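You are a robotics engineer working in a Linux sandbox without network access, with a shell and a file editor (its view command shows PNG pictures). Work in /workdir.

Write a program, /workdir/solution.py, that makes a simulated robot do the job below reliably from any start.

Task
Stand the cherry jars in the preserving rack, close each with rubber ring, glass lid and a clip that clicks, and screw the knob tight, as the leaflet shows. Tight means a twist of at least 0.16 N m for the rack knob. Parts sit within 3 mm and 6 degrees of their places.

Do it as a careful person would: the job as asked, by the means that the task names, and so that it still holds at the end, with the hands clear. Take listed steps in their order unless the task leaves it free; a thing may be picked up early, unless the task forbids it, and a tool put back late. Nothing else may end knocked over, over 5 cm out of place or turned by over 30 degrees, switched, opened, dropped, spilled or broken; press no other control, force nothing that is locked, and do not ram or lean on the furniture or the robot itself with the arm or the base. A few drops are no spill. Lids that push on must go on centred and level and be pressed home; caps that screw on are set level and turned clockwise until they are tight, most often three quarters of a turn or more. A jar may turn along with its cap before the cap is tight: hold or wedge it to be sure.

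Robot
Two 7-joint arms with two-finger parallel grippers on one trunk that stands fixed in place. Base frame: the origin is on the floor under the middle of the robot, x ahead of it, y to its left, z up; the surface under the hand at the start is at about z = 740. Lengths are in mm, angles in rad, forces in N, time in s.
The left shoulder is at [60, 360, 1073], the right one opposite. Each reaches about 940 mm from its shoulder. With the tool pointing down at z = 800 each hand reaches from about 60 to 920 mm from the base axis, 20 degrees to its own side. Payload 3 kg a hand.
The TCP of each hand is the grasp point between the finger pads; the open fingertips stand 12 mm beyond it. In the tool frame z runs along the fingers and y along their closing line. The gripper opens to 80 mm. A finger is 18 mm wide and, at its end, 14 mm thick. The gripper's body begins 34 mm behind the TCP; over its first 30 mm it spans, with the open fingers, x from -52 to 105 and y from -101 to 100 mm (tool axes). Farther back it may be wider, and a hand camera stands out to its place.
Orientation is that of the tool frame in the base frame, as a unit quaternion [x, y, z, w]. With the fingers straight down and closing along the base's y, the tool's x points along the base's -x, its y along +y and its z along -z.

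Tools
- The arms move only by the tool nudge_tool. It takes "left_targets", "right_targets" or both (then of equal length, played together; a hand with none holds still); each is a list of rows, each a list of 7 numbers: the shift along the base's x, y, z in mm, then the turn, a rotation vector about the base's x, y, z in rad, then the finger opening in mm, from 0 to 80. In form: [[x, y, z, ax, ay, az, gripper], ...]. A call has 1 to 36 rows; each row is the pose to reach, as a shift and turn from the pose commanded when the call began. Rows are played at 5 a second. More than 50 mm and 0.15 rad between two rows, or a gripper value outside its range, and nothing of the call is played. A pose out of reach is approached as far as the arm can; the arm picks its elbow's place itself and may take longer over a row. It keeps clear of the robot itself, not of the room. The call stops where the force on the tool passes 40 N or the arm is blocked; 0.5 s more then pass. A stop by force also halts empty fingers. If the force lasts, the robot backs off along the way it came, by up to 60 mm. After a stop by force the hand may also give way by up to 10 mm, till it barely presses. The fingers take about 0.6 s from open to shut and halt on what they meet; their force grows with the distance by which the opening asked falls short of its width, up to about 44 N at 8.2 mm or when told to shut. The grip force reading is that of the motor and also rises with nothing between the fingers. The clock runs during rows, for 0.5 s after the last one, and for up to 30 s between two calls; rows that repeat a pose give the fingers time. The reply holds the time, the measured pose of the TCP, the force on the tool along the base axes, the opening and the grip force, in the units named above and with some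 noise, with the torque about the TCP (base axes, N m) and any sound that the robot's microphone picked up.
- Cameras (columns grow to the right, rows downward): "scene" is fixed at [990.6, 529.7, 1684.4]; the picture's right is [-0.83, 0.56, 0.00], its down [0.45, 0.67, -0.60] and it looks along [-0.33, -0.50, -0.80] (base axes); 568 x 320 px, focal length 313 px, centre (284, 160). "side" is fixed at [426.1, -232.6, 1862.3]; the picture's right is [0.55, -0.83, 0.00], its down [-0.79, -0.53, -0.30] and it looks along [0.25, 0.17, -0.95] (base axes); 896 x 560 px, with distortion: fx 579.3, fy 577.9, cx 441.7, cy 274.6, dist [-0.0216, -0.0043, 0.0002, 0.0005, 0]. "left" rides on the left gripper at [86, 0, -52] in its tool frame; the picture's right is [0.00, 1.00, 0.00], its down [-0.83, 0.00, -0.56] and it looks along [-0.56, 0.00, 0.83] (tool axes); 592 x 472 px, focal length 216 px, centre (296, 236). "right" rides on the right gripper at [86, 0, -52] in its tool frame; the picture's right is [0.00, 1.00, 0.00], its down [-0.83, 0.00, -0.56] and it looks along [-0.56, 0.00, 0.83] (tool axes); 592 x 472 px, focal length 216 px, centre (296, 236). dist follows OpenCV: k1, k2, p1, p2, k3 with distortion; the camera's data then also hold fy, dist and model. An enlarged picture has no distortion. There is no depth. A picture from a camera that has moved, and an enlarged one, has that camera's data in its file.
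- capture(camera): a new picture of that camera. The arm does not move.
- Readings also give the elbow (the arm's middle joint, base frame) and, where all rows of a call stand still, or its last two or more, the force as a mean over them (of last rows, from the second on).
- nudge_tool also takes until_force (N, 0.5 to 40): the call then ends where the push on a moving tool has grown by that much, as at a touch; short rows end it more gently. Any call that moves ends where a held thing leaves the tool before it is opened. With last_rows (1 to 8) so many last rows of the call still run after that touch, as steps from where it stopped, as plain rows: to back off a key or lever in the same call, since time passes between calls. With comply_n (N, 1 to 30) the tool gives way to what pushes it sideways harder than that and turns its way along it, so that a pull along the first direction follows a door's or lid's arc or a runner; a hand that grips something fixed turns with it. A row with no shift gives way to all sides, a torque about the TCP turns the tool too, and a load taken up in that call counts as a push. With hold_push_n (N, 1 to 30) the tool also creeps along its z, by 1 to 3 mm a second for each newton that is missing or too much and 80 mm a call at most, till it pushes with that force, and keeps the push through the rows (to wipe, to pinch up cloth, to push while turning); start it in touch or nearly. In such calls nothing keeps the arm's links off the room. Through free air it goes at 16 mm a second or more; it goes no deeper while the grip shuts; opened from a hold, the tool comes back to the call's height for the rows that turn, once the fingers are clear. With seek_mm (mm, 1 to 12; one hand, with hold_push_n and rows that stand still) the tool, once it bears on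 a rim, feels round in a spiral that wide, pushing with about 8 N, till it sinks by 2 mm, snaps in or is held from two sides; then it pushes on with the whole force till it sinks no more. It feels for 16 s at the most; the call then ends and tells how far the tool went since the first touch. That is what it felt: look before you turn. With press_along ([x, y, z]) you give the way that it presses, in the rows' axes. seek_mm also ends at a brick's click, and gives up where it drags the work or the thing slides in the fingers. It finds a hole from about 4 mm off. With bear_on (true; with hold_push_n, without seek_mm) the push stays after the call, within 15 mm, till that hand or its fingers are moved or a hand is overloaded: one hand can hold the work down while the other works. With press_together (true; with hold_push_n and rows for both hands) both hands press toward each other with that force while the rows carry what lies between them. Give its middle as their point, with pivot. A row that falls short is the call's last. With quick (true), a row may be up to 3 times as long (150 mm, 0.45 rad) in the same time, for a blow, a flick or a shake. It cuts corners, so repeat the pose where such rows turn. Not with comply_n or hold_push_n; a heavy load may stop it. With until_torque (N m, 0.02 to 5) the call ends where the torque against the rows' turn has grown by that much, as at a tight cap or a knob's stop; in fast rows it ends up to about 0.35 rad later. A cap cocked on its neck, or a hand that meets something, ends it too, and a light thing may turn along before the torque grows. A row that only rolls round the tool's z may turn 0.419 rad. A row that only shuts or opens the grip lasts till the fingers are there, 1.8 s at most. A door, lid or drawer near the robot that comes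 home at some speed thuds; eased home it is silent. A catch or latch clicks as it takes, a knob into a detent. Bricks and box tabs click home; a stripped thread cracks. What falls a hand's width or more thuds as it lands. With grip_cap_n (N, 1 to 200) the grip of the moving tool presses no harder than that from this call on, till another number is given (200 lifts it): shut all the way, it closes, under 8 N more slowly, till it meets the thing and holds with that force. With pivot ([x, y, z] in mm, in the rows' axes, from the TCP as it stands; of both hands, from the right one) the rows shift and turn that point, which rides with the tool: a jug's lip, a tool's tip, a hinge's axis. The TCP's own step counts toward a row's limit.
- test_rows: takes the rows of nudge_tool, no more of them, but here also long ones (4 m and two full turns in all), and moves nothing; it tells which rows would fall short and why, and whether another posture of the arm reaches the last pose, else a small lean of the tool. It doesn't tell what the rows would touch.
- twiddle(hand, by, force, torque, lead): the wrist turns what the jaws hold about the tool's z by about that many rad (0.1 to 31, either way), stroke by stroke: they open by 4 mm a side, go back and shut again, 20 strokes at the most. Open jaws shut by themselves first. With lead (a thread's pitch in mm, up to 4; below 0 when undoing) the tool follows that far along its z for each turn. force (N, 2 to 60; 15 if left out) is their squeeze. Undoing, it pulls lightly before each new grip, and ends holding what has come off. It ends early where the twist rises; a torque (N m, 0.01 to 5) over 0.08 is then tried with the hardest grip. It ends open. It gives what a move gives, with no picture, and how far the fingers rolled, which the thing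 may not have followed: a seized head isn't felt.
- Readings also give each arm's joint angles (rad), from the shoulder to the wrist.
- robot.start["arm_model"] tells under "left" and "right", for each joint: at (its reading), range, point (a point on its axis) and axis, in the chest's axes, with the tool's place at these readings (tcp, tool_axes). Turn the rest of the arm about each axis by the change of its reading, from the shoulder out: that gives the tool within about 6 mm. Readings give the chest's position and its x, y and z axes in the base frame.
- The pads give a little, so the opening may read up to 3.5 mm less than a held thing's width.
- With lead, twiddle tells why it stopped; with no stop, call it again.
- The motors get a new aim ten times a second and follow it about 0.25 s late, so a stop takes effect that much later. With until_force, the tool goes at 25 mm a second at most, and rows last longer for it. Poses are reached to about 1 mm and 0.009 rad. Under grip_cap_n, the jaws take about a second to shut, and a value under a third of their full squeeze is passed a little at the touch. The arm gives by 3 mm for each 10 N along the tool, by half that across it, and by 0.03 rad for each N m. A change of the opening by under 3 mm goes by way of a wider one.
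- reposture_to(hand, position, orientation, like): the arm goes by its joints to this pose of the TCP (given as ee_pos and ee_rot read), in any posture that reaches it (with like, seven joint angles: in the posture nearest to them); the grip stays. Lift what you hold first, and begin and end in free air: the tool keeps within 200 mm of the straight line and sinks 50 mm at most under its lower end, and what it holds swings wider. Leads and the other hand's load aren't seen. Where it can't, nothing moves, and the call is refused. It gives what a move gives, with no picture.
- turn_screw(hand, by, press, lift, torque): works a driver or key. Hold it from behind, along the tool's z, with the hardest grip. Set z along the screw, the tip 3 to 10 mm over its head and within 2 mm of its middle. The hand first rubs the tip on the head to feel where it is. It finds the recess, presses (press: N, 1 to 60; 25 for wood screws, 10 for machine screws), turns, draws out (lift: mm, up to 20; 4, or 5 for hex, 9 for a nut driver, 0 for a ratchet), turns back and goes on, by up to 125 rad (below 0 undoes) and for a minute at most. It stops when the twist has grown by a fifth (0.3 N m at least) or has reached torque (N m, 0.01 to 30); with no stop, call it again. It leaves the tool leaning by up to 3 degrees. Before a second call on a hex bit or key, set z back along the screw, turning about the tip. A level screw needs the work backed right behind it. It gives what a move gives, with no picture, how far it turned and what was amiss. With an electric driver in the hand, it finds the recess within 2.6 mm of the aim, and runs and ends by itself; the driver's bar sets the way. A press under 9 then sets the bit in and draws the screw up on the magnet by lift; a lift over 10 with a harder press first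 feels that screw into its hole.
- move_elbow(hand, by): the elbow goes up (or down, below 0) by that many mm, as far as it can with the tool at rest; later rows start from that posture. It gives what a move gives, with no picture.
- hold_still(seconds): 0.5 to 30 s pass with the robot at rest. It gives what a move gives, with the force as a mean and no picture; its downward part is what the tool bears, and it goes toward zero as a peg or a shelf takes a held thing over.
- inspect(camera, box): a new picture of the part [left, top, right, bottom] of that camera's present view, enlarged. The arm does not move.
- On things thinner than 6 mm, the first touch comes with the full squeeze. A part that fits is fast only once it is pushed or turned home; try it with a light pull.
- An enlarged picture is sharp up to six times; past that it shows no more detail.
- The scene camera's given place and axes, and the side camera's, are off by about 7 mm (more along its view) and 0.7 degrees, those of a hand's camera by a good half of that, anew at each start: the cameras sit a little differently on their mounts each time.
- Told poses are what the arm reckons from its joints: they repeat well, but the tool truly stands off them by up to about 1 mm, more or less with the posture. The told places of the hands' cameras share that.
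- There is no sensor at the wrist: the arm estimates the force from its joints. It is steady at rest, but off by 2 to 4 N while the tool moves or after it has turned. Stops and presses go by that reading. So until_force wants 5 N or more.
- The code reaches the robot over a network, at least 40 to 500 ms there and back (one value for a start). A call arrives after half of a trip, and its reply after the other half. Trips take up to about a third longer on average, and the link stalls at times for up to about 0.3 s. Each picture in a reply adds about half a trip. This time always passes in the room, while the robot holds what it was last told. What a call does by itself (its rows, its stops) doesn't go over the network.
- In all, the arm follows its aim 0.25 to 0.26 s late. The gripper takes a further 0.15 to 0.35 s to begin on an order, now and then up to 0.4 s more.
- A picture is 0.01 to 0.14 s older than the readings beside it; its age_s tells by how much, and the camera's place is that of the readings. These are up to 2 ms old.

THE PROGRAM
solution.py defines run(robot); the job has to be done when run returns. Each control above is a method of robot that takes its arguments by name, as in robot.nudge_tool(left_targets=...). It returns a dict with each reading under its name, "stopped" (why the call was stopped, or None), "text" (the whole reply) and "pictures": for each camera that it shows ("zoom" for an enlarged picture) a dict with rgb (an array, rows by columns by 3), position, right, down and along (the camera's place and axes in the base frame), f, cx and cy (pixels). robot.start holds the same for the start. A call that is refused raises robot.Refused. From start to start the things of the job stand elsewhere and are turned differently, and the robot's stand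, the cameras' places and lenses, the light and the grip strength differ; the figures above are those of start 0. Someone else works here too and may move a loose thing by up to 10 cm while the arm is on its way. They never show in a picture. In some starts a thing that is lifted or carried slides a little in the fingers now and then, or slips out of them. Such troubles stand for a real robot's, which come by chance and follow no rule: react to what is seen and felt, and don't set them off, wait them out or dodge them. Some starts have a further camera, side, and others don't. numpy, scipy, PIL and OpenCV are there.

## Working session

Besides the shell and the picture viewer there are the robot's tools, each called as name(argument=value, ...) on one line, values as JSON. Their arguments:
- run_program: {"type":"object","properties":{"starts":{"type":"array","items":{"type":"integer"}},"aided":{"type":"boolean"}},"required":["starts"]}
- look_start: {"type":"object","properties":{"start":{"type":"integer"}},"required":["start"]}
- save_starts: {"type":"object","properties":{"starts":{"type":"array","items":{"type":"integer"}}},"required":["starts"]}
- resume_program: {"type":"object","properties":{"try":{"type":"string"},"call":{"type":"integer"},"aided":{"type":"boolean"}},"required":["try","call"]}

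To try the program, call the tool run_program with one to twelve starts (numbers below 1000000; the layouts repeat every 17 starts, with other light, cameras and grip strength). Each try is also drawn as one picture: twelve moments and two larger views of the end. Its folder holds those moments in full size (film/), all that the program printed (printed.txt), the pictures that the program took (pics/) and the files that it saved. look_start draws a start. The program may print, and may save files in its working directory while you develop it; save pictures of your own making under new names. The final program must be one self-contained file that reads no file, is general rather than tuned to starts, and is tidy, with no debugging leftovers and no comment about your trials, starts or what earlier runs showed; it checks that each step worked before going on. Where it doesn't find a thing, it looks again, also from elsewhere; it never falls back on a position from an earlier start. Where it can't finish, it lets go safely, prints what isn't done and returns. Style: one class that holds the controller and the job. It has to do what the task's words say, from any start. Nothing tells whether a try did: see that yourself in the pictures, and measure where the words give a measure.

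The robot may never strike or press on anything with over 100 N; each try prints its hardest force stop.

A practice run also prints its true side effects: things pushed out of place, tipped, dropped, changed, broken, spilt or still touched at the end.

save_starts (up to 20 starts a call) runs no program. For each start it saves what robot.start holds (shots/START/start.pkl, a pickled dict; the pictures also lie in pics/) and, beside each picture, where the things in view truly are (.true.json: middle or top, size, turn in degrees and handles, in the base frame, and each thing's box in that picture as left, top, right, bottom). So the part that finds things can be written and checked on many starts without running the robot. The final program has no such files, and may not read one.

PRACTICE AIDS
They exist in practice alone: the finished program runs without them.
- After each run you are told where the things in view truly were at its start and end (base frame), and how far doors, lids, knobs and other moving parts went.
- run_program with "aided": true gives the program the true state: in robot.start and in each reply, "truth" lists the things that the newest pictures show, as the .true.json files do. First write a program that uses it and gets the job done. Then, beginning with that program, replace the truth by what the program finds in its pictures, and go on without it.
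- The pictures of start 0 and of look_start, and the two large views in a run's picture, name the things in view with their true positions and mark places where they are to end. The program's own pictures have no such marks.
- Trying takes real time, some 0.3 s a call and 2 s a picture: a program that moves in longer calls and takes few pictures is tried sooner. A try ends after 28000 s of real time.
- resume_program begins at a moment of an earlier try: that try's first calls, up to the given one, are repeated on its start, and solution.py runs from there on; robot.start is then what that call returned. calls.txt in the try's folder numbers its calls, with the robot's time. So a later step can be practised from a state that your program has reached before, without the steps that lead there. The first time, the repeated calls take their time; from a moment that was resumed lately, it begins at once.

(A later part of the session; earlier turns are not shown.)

View /tmp/m.png

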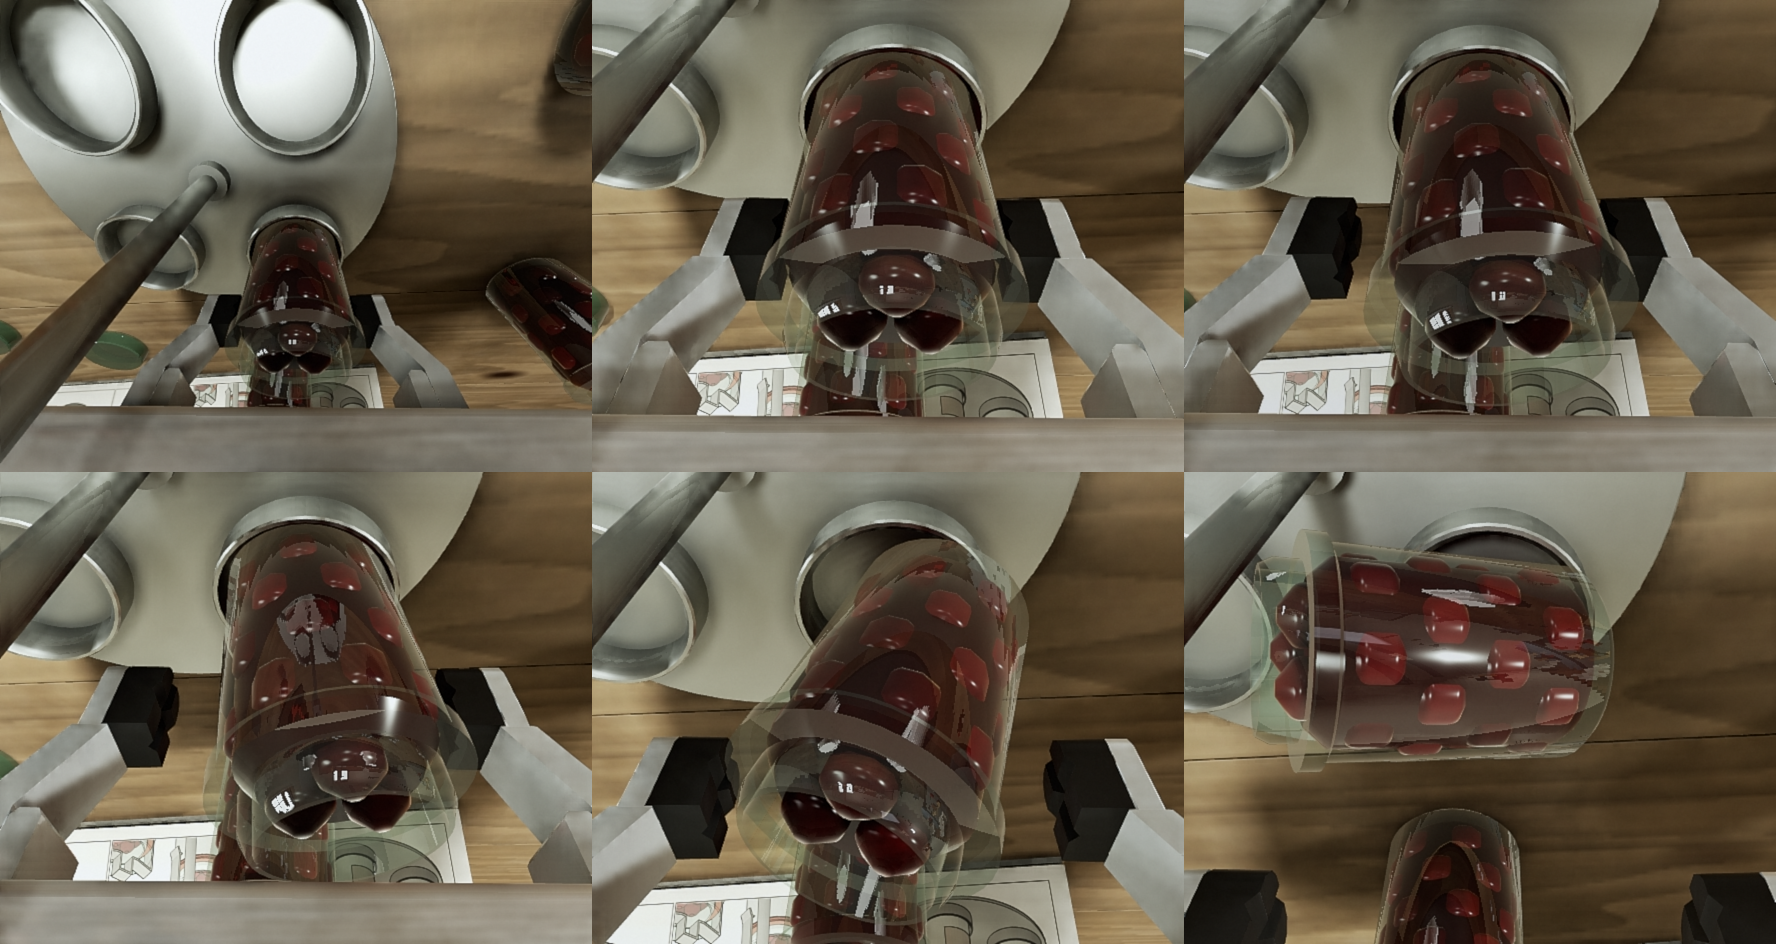

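```bash
cd /workdir/dev; wc -l head.py job.py core.py; cmp core.py ../solution.py; cmp core.py core_v9.py; cat job.py
```

```text
   543 head.py
   732 job.py
  1275 core.py
  2550 total
# ---------------------------------------------------------------------------------------- the job

def least_effort(ways):
    return min((effort for effort, _ in ways), default=math.inf)


class Canner:
    """Moves the two hands, finds the parts with the hand cameras and does the leaflet's steps.

    A step that goes wrong raises RuntimeError; the hand then frees itself, the table is looked over again
    and the step is repeated.
    """

    def __init__(self, robot):
        self.robot, self.reading = robot, robot.start
        self.aim = {hand: self.tool(hand) for hand in SIDES}
        self.opening = {hand: 80.0 for hand in SIDES}
        self.told_mount = {hand: inv(self.tool(hand)) @ camera_pose(robot.start['pictures'][hand]) for hand in SIDES}
        self.mount = dict(self.told_mount)
        self.wood = {hand: np.array([0.2, -0.3], np.float32) for hand in SIDES}
        self.hand = 'left'            # the hand at work; the other one is parked
        self.load = None              # what that hand holds: its kind and its pose in the tool's frame
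        self.table = self.leaflet = self.rack = None
        self.board = []               # places along the rails of the rings' board
        self.loose = {kind: [] for kind in (*STEPS, *LYING)}
        self.layers = [0, 0, 0, 0]    # how many of the steps are done at each seat
        self.tight = False
        self.goal = None              # the tool pose that the present step is after
        self.failed = []              # such poses of steps that went wrong
        self.doubted = []             # kinds and places of parts that seemed to be there but could not be taken

    # ------------------------------------------------------------------ moving

    def tool(self, hand=None):
        hand = hand or self.hand
        return pose(self.reading[hand + '_ee_pos'], Rotation.from_quat(self.reading[hand + '_ee_rot']).as_rotvec())

    def width(self):
        return self.reading[self.hand + '_grip_width']

    def nudge(self, rows, **options):
        """Plays rows with the working hand. Tells whether they ran to their end."""
        self.reading = self.robot.nudge_tool(**{self.hand + '_targets': [[float(v) for v in row] for row in rows]}, **options)
        if self.reading['stopped']:
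            self.aim[self.hand] = self.tool()
        return not self.reading['stopped']

    def move(self, target, step=45.0, guard=None):
        """Goes straight to a pose, or as far as a touch of guard newtons. Tells whether it got there."""
        hand, start = self.hand, self.aim[self.hand]
        turn = swing(hand, start, target)
        turn = abs(turn) + angle_between(upright(0, 0, 0, turn) @ start, target)
        count = math.ceil(max(norm(target[:3, 3] - start[:3, 3]) / step, turn / 0.13, 1))
        if count > 20:
            return self.move(between(hand, start, target, 0.5), step, guard) and self.move(target, step, guard)
        way = [between(hand, start, target, (i + 1) / count) for i in range(count)] + [target]
        if not self.nudge([[*(at[:3, 3] - start[:3, 3]), *turn_of(at @ inv(start)), self.opening[hand]] for at in way],
                          **({'until_force': guard} if guard else {})):
            return False
        # Small misses are mostly play in the joints, so only half of one is carried into the next move.
        reached = self.tool()
        miss = norm(reached[:3, 3] - target[:3, 3]) + 100 * angle_between(target, reached)
        self.aim[hand] = between(hand, target, reached, 0.5) if miss < 5.5 else reached
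        return miss < 13

    def go(self, target, step=45.0, guard=None):
        if not self.move(target, step, guard):
            raise RuntimeError(f"the {self.hand} hand did not get to its goal: {self.reading['stopped'] or 'out of reach'}")

    def grip(self, opening, force=None):
        self.opening[self.hand] = opening
        return self.nudge([[0, 0, 0, 0, 0, 0, opening]] * 2, **({'grip_cap_n': force} if force else {}))

    def bulk(self):
        """Points on the hand and its load, in the tool's frame."""
        held = [moved(self.load.place, hull_of(self.load.kind))] if self.load else []
        return np.vstack([HAND_BODY, finger_points(80), *held])

    def above(self, tool):
        """The pose over this one at which the hand and its load pass over the parts."""
        return raised(tool, max(0.0, CLEAR - moved(tool, self.bulk())[:, 2].min()))

    def rise(self):
        for _ in range(6):
            if self.above(self.tool())[2, 3] < self.tool()[2, 3] + 6:
                return
            if not self.move(self.above(self.aim[self.hand]), 30) and self.reading['stopped']:
                break
        raise RuntimeError(f"the {self.hand} hand did not get clear: {self.reading['stopped'] or 'out of reach'}")

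    def travel(self, target):
        """Goes up and across to above a pose; nearer to the robot if the straight way meets the leaflet or is out of reach."""
        self.rise()
        start, end, bulk = self.aim[self.hand], self.above(target), self.bulk()
        for back in (0, 60, 120, 180, 240):
            turns = [pose((-np.clip(at[0, 3] - 450, 0, back), 0, 0)) @ at for at in (start, end)]
            way = [between(self.hand, *turns, share) for share in np.linspace(0, 1, 25)]
            clear = self.leaflet is None or min(self.leaflet_gap(moved(at, bulk)) for at in way) > 20
            if clear and max(norm(arm_of(self.hand, at)[0]) for at in way) < REACH:
                break
        for at in (turns if back else []) + [end]:
            self.go(at, 35 if self.load else 45)

    def wound_up(self):
        """Whether the arm's first and third joints have drifted against each other, which costs reach and accuracy."""
        angles = self.reading[self.hand + '_joint angles']
        return abs(angles[0] - angles[2]) > 1.2

    def park(self):
        hand = self.hand
        self.travel(hand_pose(450, 560 * SIDES[hand], 1150))
        if self.wound_up():
            self.reading = self.robot.reposture_to(hand=hand, position=self.reading[hand + '_ee_pos'], orientation=self.reading[hand + '_ee_rot'],
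                                                   like=self.robot.start[hand + '_joint angles'])
            self.aim[hand] = self.tool()

    def use(self, hand):
        if hand != self.hand or self.wound_up():
            self.park()
            self.hand = hand

    # ------------------------------------------------------------------ looking

    def look(self, points=None):
        """A picture from the working hand's camera, enlarged around some points if they are given."""
        if points is None:
            picture = self.robot.capture(camera=self.hand)['pictures'][self.hand]
        else:
            whole = self.robot.start['pictures'][self.hand]
            size = np.array(whole['rgb'].shape[1::-1])
            lens = Record(camera=self.tool() @ self.mount[self.hand], f=whole['f'], centre=np.array([whole['cx'], whole['cy']]))
            pixels = np.clip(project(lens, points), 0, size)
            half = size / 2 * np.clip(((np.ptp(pixels, axis=0) + 8) / size).max(), 0.17, 0.98)
            middle = np.clip((pixels.min(0) + pixels.max(0)) / 2, half, size - half)
            picture = self.robot.inspect(camera=self.hand, box=[int(v) for v in (*(middle - half), *(middle + half))])['pictures']['zoom']
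        tool = camera_pose(picture) @ inv(self.told_mount[self.hand])
        view = Record(rgb=picture['rgb'], f=picture['f'], centre=np.array([picture['cx'], picture['cy']]) - 0.5, tool=tool,
                      camera=tool @ self.mount[self.hand], opening=self.width(), clear=np.zeros(picture['rgb'].shape[:2], np.float32))
        view.clear[4:-4, 4:-4] = 1
        develop(view, self.wood[self.hand])
        return view

    def look_at(self, kind, place, margin):
        view = self.look(np.vstack([moved(place, hull_of(kind)) + shift for shift in circle(margin, 0, 4)]))
        hide_gripper(view)
        return view

    def calibrate(self):
        """Finds where the camera truly sits on the hand from how it shows the fingers."""
        views = []
        for opening in (14, 70):
            self.grip(opening)
            views.append(self.look(moved(self.tool(), box((-15, 15), (-opening / 2 - 28, opening / 2 + 28), (-12, 22)))))
            views[-1].camera, views[-1].opening = self.mount[self.hand], opening
        _, fingers = fit(views, finger_outline, np.eye(4), (15, 15, 15, 0, 0, 0))
        match, fingers = fit(views, finger_outline, fingers, (1, 1, 1, 0.008, 0.008, 0.008), tries=1)
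        if match < 0.45:
            raise RuntimeError(f'the {self.hand} camera does not show the fingers')
        self.mount[self.hand] = inv(fingers) @ self.mount[self.hand]

    def overview(self, hand, shift):
        """Pictures of the table from high above, developed with the table's colour as they show it."""
        self.use(hand)
        views, spots, shades = [], patch((480, 900), (-450, 450), TABLE, 8), []
        for x, y in STATIONS:
            self.travel(hand_pose(x + shift[0], y * SIDES[hand] + shift[1], 1150, 0, 0.2))
            if self.mount[hand] is self.told_mount[hand]:
                self.calibrate()
            views.append(self.look())
            hide_gripper(views[-1])
            pixels = project(views[-1], spots)[None]
            shades.append(chroma(sample(views[-1].rgb, pixels))[sample(views[-1].clear, pixels) > 0.99])
        self.wood[hand] = np.median(np.vstack(shades), 0)
        for view in views:
            develop(view, self.wood[hand])
        return views

    def survey(self, attempt):
        """Finds the table, the leaflet, the rack and the loose parts. Each attempt looks from other places."""
        shift = (0, 0) if attempt == 0 else 45 * np.array([math.cos(2.4 * attempt), math.sin(2.4 * attempt)])
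        hands = sorted(SIDES, key=lambda hand: hand != self.hand)
        self.map_table([view for hand in hands for view in self.overview(hand, shift)], disturbed=attempt > 0)

    def map_table(self, views, disturbed):
        def best(kind, low, high):
            found = search(views, kind, low, high, 1)
            if not found:
                raise RuntimeError(f'the {kind} is not in sight')
            return found[0][1]

        self.leaflet = best('leaflet', (600, -450), (1150, 450))
        for view in views:
            hide(view, LEAFLET * [1, 1.06, 1], self.leaflet)
        self.table = fit(views, table_outline, upright(760, 0, TABLE), (220, 220, 0, 0, 0, 0))[1]
        low, high = self.table[:2, 3] - TABLE_HALF + 25, self.table[:2, 3] + TABLE_HALF - 25
        self.find_rack(views, best('rack', low, high))
        for view in views:
            view.clear *= covered(view, 0.98 * TABLE_TOP, self.table)
            hide(view, np.vstack([circle(102, 0), circle(102 if any(self.layers) else 50, 110 if any(self.layers) else 17)]), self.rack)
            hide(view, np.vstack([circle(9, 0), circle(9, 150)]), self.rack)
        self.find_parts(views, low, high, disturbed)

    def find_rack(self, views, near):
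        views = nearest(views, near, 2)
        yaw = 0.0 if self.rack is None else yaw_of(self.rack)
        match, rack = max((fit(views, rack_outline, upright(*near[:3, 3], yaw + turn), (8, 8, 0, 0, 0, 0.14), tries=1)
                           for turn in np.radians(range(-37, 45, 15))), key=lambda item: item[0])
        if match < PARTS['rack'].match:
            raise RuntimeError('the rack is not in sight')
        self.rack = rack

    def find_parts(self, views, low, high, disturbed):
        """Notes the likeliest places in an area for as many parts as are still to be fitted. Disturbed ones may have toppled."""
        self.loose, taken = {kind: [] for kind in self.loose}, [(self.rack, 100)]
        free = lambda place: self.leaflet_gap([place[:3, 3]]) > 20 and all(apart(place, other) > room for other, room in taken)
        for kind in ('lid', 'ring', 'jar', 'clip', 'knob'):
            wanted, found = len(self.open_seats(kind)), []
            forms = [(kind, RAILS)] * (kind == 'ring') + [(form, 0) for form in (forms_of(kind) if disturbed else [kind])]
            for form, foot in forms if wanted else ():
                for score, place in [item for item in search(views, form, low, high, 20, foot) if free(item[1])][:wanted + 5]:
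                    near = nearest(views, place, 3)
                    match, place = fit(near, OUTLINES[form], place, (10, 12, 0, 0, 0, 0.2 * (form in LONG)), tries=2)
                    if match + 0.25 * score > PARTS[kind].match:
                        doubts = sum(other == form and apart(place, there) < 20 for other, there in self.doubted) + 0.1 * (form in LYING)
                        found.append((match + 0.25 * score - 0.2 * doubts, toward_tab(near[0], place) if kind == 'ring' else place, form))
            for _, place, form in sorted(found, key=lambda item: -item[0]):
                if wanted and free(place):
                    self.loose[form].append(place)
                    taken.append((place, PARTS[kind].radius + 12))
                    wanted -= 1
        row = list(filter(on_rails, self.loose['ring']))
        if len(row) >= 2 and not self.board:
            along = np.linalg.svd([place[:2, 3] - row[0][:2, 3] for place in row])[2][0]
            self.board = [upright(*place[:3, 3], math.atan2(-along[0], along[1])) for place in row]

    def find_part(self, kind, place):
        """Measures a loose part from close by and puts its place right. Returns the kind that it proves to be."""
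        view, form = self.look_at(kind, place, 16), kind
        if kind in LYING:
            match, found, form = recognise([view], forms_of(kind), place)
        else:
            match, found = fit([view], OUTLINES[kind], place, (12, 12, 2.5, 0, 0, {'clip': 0.25, 'knob': 0.4, 'rack': 0.05}.get(kind, 0)))
        if match < PARTS[form].match:
            self.doubted.append((kind, place))
            raise RuntimeError(f'the {kind} is not where it was seen')
        place[:] = toward_tab(view, found) if kind == 'ring' else found
        if form != kind:
            self.forget(kind, place)
            self.loose[form].append(place)
        return form

    def forget(self, kind, place):
        if kind in self.loose:
            self.loose[kind] = [other for other in self.loose[kind] if other is not place]

    def measure_load(self):
        """Finds how the part sits in the fingers now, as it may have slid. Tells whether the picture showed that."""
        self.check_load()
        kind = self.load.kind
        view = self.look_at(kind, self.tool() @ self.load.place, 10)
        place = view.tool @ self.load.place
        pivot = inv(place) @ upright(*moved(view.tool, (0, 0, 6)), yaw_of(view.tool))
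        spread = (4, 0.5, 8, 0.09, 0.15, 0.02) if kind in ('ring', 'lid') else (1, 0.5, 9, 0.005, 0.01, 0.02)
< truncated lines 269-443 >
...n ways if abs(tilt_of(tool) - tilt_of(grasp)) < 0.005 and angle_between(tool, grasp) < 0.4]
        if tools:
            self.take(kind, place, min(tools, key=lambda tool: angle_between(tool, grasp)))
        else:
            self.failed.append(grasp)
        return bool(tools)

    def take(self, kind, place, grasp):
        """Lowers the open fingers round a part, shuts them and checks the grip."""
        part = PARTS[kind]
        over = part.height - part.tips + 4
        self.go(raised(grasp, over + 10))
        self.go(raised(grasp, over))
        if self.move(grasp, over / 9.5, guard=8):
            self.aim[self.hand] = grasp
        short = self.tool()[2, 3] - grasp[2, 3]
        if short > 4:
            raise RuntimeError(f'the fingers met something on their way round the {kind}')
        if short > 1:                 # the tips rest on what the part lies on, and must be free to slide
            self.go(raised(self.tool(), 0.8))
        if not self.grip(0, part.force):
            self.grip(0)              # a part that shifts as the fingers meet it can end the first call early
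        if abs(self.width() - part.width) > 3:
            raise RuntimeError(f'the fingers did not close on the {kind}')
        # The fingers have centred the part between them, and squared it up if it is long.
        skew = wrapped(yaw_of(place) - yaw_of(self.tool()), np.pi / 2) * (kind in LONG)
        self.load = Record(kind=kind, place=inv(self.tool()) @ place @ upright(0, 0, 0, -skew))
        self.load.place[1, 3] = 0
        self.forget(kind, place)

    def check_load(self):
        if self.width() < PARTS[self.load.kind].width - 5:
            kind, self.load = self.load.kind, None
            raise RuntimeError(f'the {kind} has left the fingers')

    def holding(self, place, yaw):
        """The tool's pose, turned to yaw, that has its load level at a place."""
        turn = yaw_of(self.tool() @ self.load.place) - yaw_of(self.tool())
        return upright(*place[:3, 3], yaw + turn) @ inv(self.load.place)

    def release(self):
        """Lets go of the load and returns its pose."""
        kind, place, self.load = self.load.kind, self.tool() @ self.load.place, None
        self.grip(self.width() + (30 if kind == 'rack' else 10))      # the rack's post has a collar to pass
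        return place

    def let_down(self, spot):
        """Lowers the load till the table bears it, lets go of it and returns its pose there."""
        depth, touch = (7, 16) if self.load.kind == 'rack' else (3, 6)
        self.move(self.holding(upright(*spot[:2, 3], TABLE - depth), yaw_of(self.aim[self.hand])), 2, guard=touch)
        place = self.release()
        self.rise()
        return upright(*place[:2, 3], TABLE, yaw_of(place))

    def set_down(self, tool):
        """Carries the load to where it stands on the table with the tool at this pose. Returns its pose there."""
        spot, yaw, self.goal = tool @ self.load.place, yaw_of(tool), tool
        if self.load.kind == 'rack':
            lifted = raised(self.tool(), 10)
            for _ in range(2):        # the arm sags under the weight; the second lift makes up for that
                self.move(lifted, 4)
            self.go(raised(self.holding(spot, yaw), 10), 12, guard=15)
        else:
            self.travel(tool)
            self.go(raised(tool, 45), guard=10)
            self.measure_load()
            self.go(raised(self.holding(spot, yaw), 15), guard=10)
        self.check_load()
        return self.let_down(spot)

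    def relocate(self, kind, places, drawback):
        """Takes one of some parts to a spot of little drawback. Tells whether there was a way to try that."""
        ways = [(*way, hand, place) for hand in SIDES for place in places for way in self.grasps(hand, kind, place, any_way=True)[:2]]
        for _, grasp, hand, place in sorted(ways, key=lambda way: way[0]):
            if self.find_spot(hand, kind, inv(grasp) @ place, place, drawback) is not None:
                if self.pick(hand, kind, place, grasp, any_way=True):
                    self.put_aside(place, drawback)
                return True
        return False

    def shift_rack(self, shunned=()):
        """Takes the rack, low over the table and so past all things, to a spot that suits. Tells whether there was one."""
        def drawback(rack):
            gaps = beside(np.linspace(self.rack[:3, 3], rack[:3, 3], 12), self.pillars(self.rack))
            passes = (gaps >= np.minimum(gaps[0], PARTS['rack'].radius + 4)).all()
            return 0 if passes and self.suits(rack, 12, shunned) else math.inf

        return self.relocate('rack', [self.rack], drawback)

    def fetch(self, kind, places, drawback):
        """Brings one of some parts to a spot of little drawback, or else moves the rack away from one that it hems in."""
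        hemmed = [place for place in places if apart(place, self.rack) < RACK_ROOM]
        if not (self.relocate(kind, places, drawback) or any(self.shift_rack([place]) for place in hemmed)):
            self.doubted += [(kind, place) for place in places]
            raise RuntimeError(f'no {kind} is where a hand can take it' if places else f'no loose {kind} is in sight')

    def put_aside(self, place, drawback=lambda place: 0):
        """Sets the load, which came from place, on a spot of little drawback and puts place right."""
        kind = self.load.kind
        tool = self.find_spot(self.hand, kind, self.load.place, place, drawback)
        if tool is None:
            raise RuntimeError(f'there is no free spot for the {kind}')
        place[:] = self.set_down(tool)
        if kind in self.loose:
            self.loose[kind].append(place)

    def stand_up(self, kind, place):
        """Turns a lying part upright, or first brings it to where that can be done."""
        ways = [(*way, hand) for hand in SIDES for way in self.grasps(hand, kind, place)]
        if not ways:
            return self.fetch(kind, [place], lambda place: least_effort(way for hand in SIDES for way in self.grasps(hand, kind, place)))
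        _, grasp, hand = min(ways, key=lambda way: way[0])
        if self.pick(hand, kind, place, grasp):
            self.load = Record(kind=LYING[kind].standing, place=self.load.place @ toppled(kind))
            self.put_aside(place)

    def put_on(self, kind, seat):
        """Brings the load onto its seat, once the camera has shown where both are."""
        part, ways = PARTS[kind], self.fittings(self.hand, kind, seat)
        if not ways:
            raise RuntimeError(f'the seat for the {kind} is out of reach')
        self.goal = ways[0][1]
        at = lambda height: raised(self.holding(self.seat_pose(kind, seat), yaw_of(self.goal)), height - part.seated)
        self.travel(at(part.rim + 40))
        if kind == 'jar' and not self.find_seat(kind, seat):      # the jar is about to pass the post's top
            raise RuntimeError('the rack is not where it was seen')
        for over in (25, 35, 20, 45) if kind == 'knob' else (50, 38, 62, 45):
            self.check_load()
            self.go(at(part.rim + over), guard=10)
            if self.measure_load() and self.find_seat(kind, seat):
                if self.move(at(part.rim + 14), guard=10) and self.ease_home(at(part.seated)):
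                    return
                self.go(raised(self.tool(), 15))
        raise RuntimeError(f'the {kind} does not go onto its seat')

    def ease_home(self, target):
        """Lowers the load gently to a tool pose; if it catches on an edge, tries the spots around. Tells whether it went home."""
        kind, part = self.load.kind, PARTS[self.load.kind]
        for offset in (*np.zeros((2, 3)), *circle(1.6, 0, 3), *-circle(1.6, 0, 3)):
            spot = pose(offset) @ target
            if not self.move(raised(spot, part.rim + 5 - part.seated), guard=10):
                break
            self.move(raised(spot, -3), 2.5, guard=20 if kind == 'clip' else 7)
            self.check_load()
            tips = box([0], (-part.width / 2, part.width / 2), [12])
            if moved(self.tool(), [*tips, self.load.place[:3, 3]])[:, 2].min() < self.rack[2, 3] + part.home:
                return kind != 'clip' or 'snap' in self.reading['text']
        return False

    def screw_tight(self):
        """Turns the knob till it resists with well over the twist that counts as tight."""
        self.load = None
        for _ in range(7):
            self.reading = self.robot.twiddle(hand=self.hand, by=31, force=15, torque=0.3, lead=1.25)
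            self.aim[self.hand], self.opening[self.hand] = self.tool(), max(self.width(), 48)
            if 'torque asked' in (self.reading['stopped'] or ''):
                return
        raise RuntimeError('the knob does not get tight')

    def free_hand(self):
        """Stands what the hand holds on the table, or else opens it, and lifts it clear."""
        if self.load and self.load.kind == 'rack':
            self.let_down(self.tool() @ self.load.place)
        elif self.load and self.grip(0) and self.width() > PARTS[self.load.kind].width - 5:
            self.rise()
            tool = self.find_spot(self.hand, self.load.kind, self.load.place, self.tool() @ self.load.place)
            if tool is not None:
                self.set_down(tool)
        self.load = None
        if self.opening[self.hand] == 0:
            self.grip(min(80, max(self.width() + 8, 30)))
        self.rise()

    # ------------------------------------------------------------------ the steps

    def bring_near(self, kind, places):
        """Moves one of these parts to where a hand that reaches its seat can take it, even beside a full rack."""
        hands = [hand for hand in SIDES if any(self.fittings(hand, kind, seat) for seat in self.open_seats(kind))]
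        self.fetch(kind, places, lambda place: least_effort(way for hand in hands for way in self.grasps(hand, kind, place, layers=FULL)))

    def bring_rack(self):
        """Moves the rack to a spot that suits, or else clears away the part that stands most in its way."""
        if self.shift_rack():
            return
        ahead = pose((-100, 0, 0)) @ self.rack
        near = [(kind, place) for kind in ON_TABLE for place in self.loose[kind] if apart(place, ahead) < 220]
        if not near:
            raise RuntimeError('the rack cannot be brought into reach')
        kind, place = min(near, key=lambda item: apart(item[1], ahead))
        self.fetch(kind, [place], lambda spot: 0 if apart(spot, ahead) > 230 else math.inf)

    def gets_shut_in(self, kind, place):
        """Whether a part will be much harder to take once the rack is full."""
        now, then = (least_effort(way for hand in SIDES for way in self.grasps(hand, kind, place, True, layers))
                     for layers in (self.layers, FULL))
        return then > max(now + 25, 60)

    def deliver(self, kind, seat):
        """Fits the load and lets go of it. Tells whether it did, or else the part slipped out over its seat."""
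        try:
            self.put_on(kind, seat)
        except RuntimeError:
            if self.width() > PARTS[kind].width - 5 or apart(self.tool(), self.seat_pose(kind, seat)) > 20:
                raise
            self.load = None
            self.grip(PARTS[kind].opening)
            return False
        if kind == 'knob':
            self.screw_tight()
        else:
            self.release()
        return True

    def install(self, kind, seat):
        """Puts the load on its seat and makes sure that it sits there; what lies askew is taken up and put on again."""
        for _ in range(3):
            delivered = self.deliver(kind, seat)
            if delivered and kind == 'clip':      # its click has told
                return
            place, seated = self.find_fitted(kind, seat)
            if seated and (delivered or kind in ('jar', 'ring', 'lid')):
                return
            if delivered and kind == 'knob':
                break
            # The fingertips go down to the part's lower side, but stay above what lies under it.
            sunk = PARTS[kind].radius * abs(place[:3, 2] @ self.tool()[:3, 1])
            foot = max(place[2, 3] - sunk, self.seat_pose(kind, seat)[2, 3] + 2)
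            self.grip(PARTS[kind].opening)
            self.take(kind, place, self.hold_pose(kind, upright(*place[:2, 3], foot), yaw_of(self.tool())))
        raise RuntimeError(f'the {kind} does not sit in its place')

    def advance(self, kind):
        """Fits one more part of a kind, or brings the rack or a part to where that can be done."""
        for fallen in LYING:
            if self.loose[fallen]:
                return self.stand_up(fallen, self.loose[fallen][0])
        if not self.suits(self.rack, 0 if any(self.layers) else 6):
            return self.bring_rack()
        for later in () if any(self.layers) else ON_TABLE:
            for place in self.loose[later]:
                if self.gets_shut_in(later, place):
                    return self.bring_near(later, [place])
        choice = self.plan(kind)
        if choice is None:
            return self.bring_near(kind, self.loose[kind])
        hand, place, grasp, seat = choice
        if self.pick(hand, kind, place, grasp):
            self.install(kind, seat)
            if kind == 'knob':
                self.tight = True
            else:
                self.layers[seat] += 1

    def clear_hands(self):
        """Leaves both hands empty and parked high beside the table's middle."""
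        self.free_hand()
        for self.hand in sorted(SIDES, key=lambda hand: hand != self.hand):
            self.go(raised(self.aim[self.hand], max(0.0, min(100.0, 1150 - self.tool()[2, 3]))))
            self.park()

    def run(self):
        troubles, surveyed = [], False
        for _ in range(80):
            try:
                if not surveyed:
                    if self.table is None:
                        self.clear_hands()
                    self.free_hand()
                    self.survey(len(troubles))
                    surveyed = True
                self.advance(STEPS[min(self.layers)])
            except (RuntimeError, self.robot.Refused) as error:
                self.setback(troubles, error)
                surveyed = False
            if self.tight or len(troubles) > 14:
                break
        for _ in range(3):
            try:
                self.clear_hands()
                break
            except (RuntimeError, self.robot.Refused) as error:
                self.setback(troubles, error)
        if not self.tight:
            left = ', '.join(f'{len(self.open_seats(kind))} x {kind}' for kind in STEPS if self.open_seats(kind))
            print('Not done:', left, *troubles[-1:], sep='\n')

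    def setback(self, troubles, error):
        troubles.append(str(error))
        if self.goal is not None:
            self.failed.append(self.goal)
        self.goal = None


def run(robot):
    Canner(robot).run()
```

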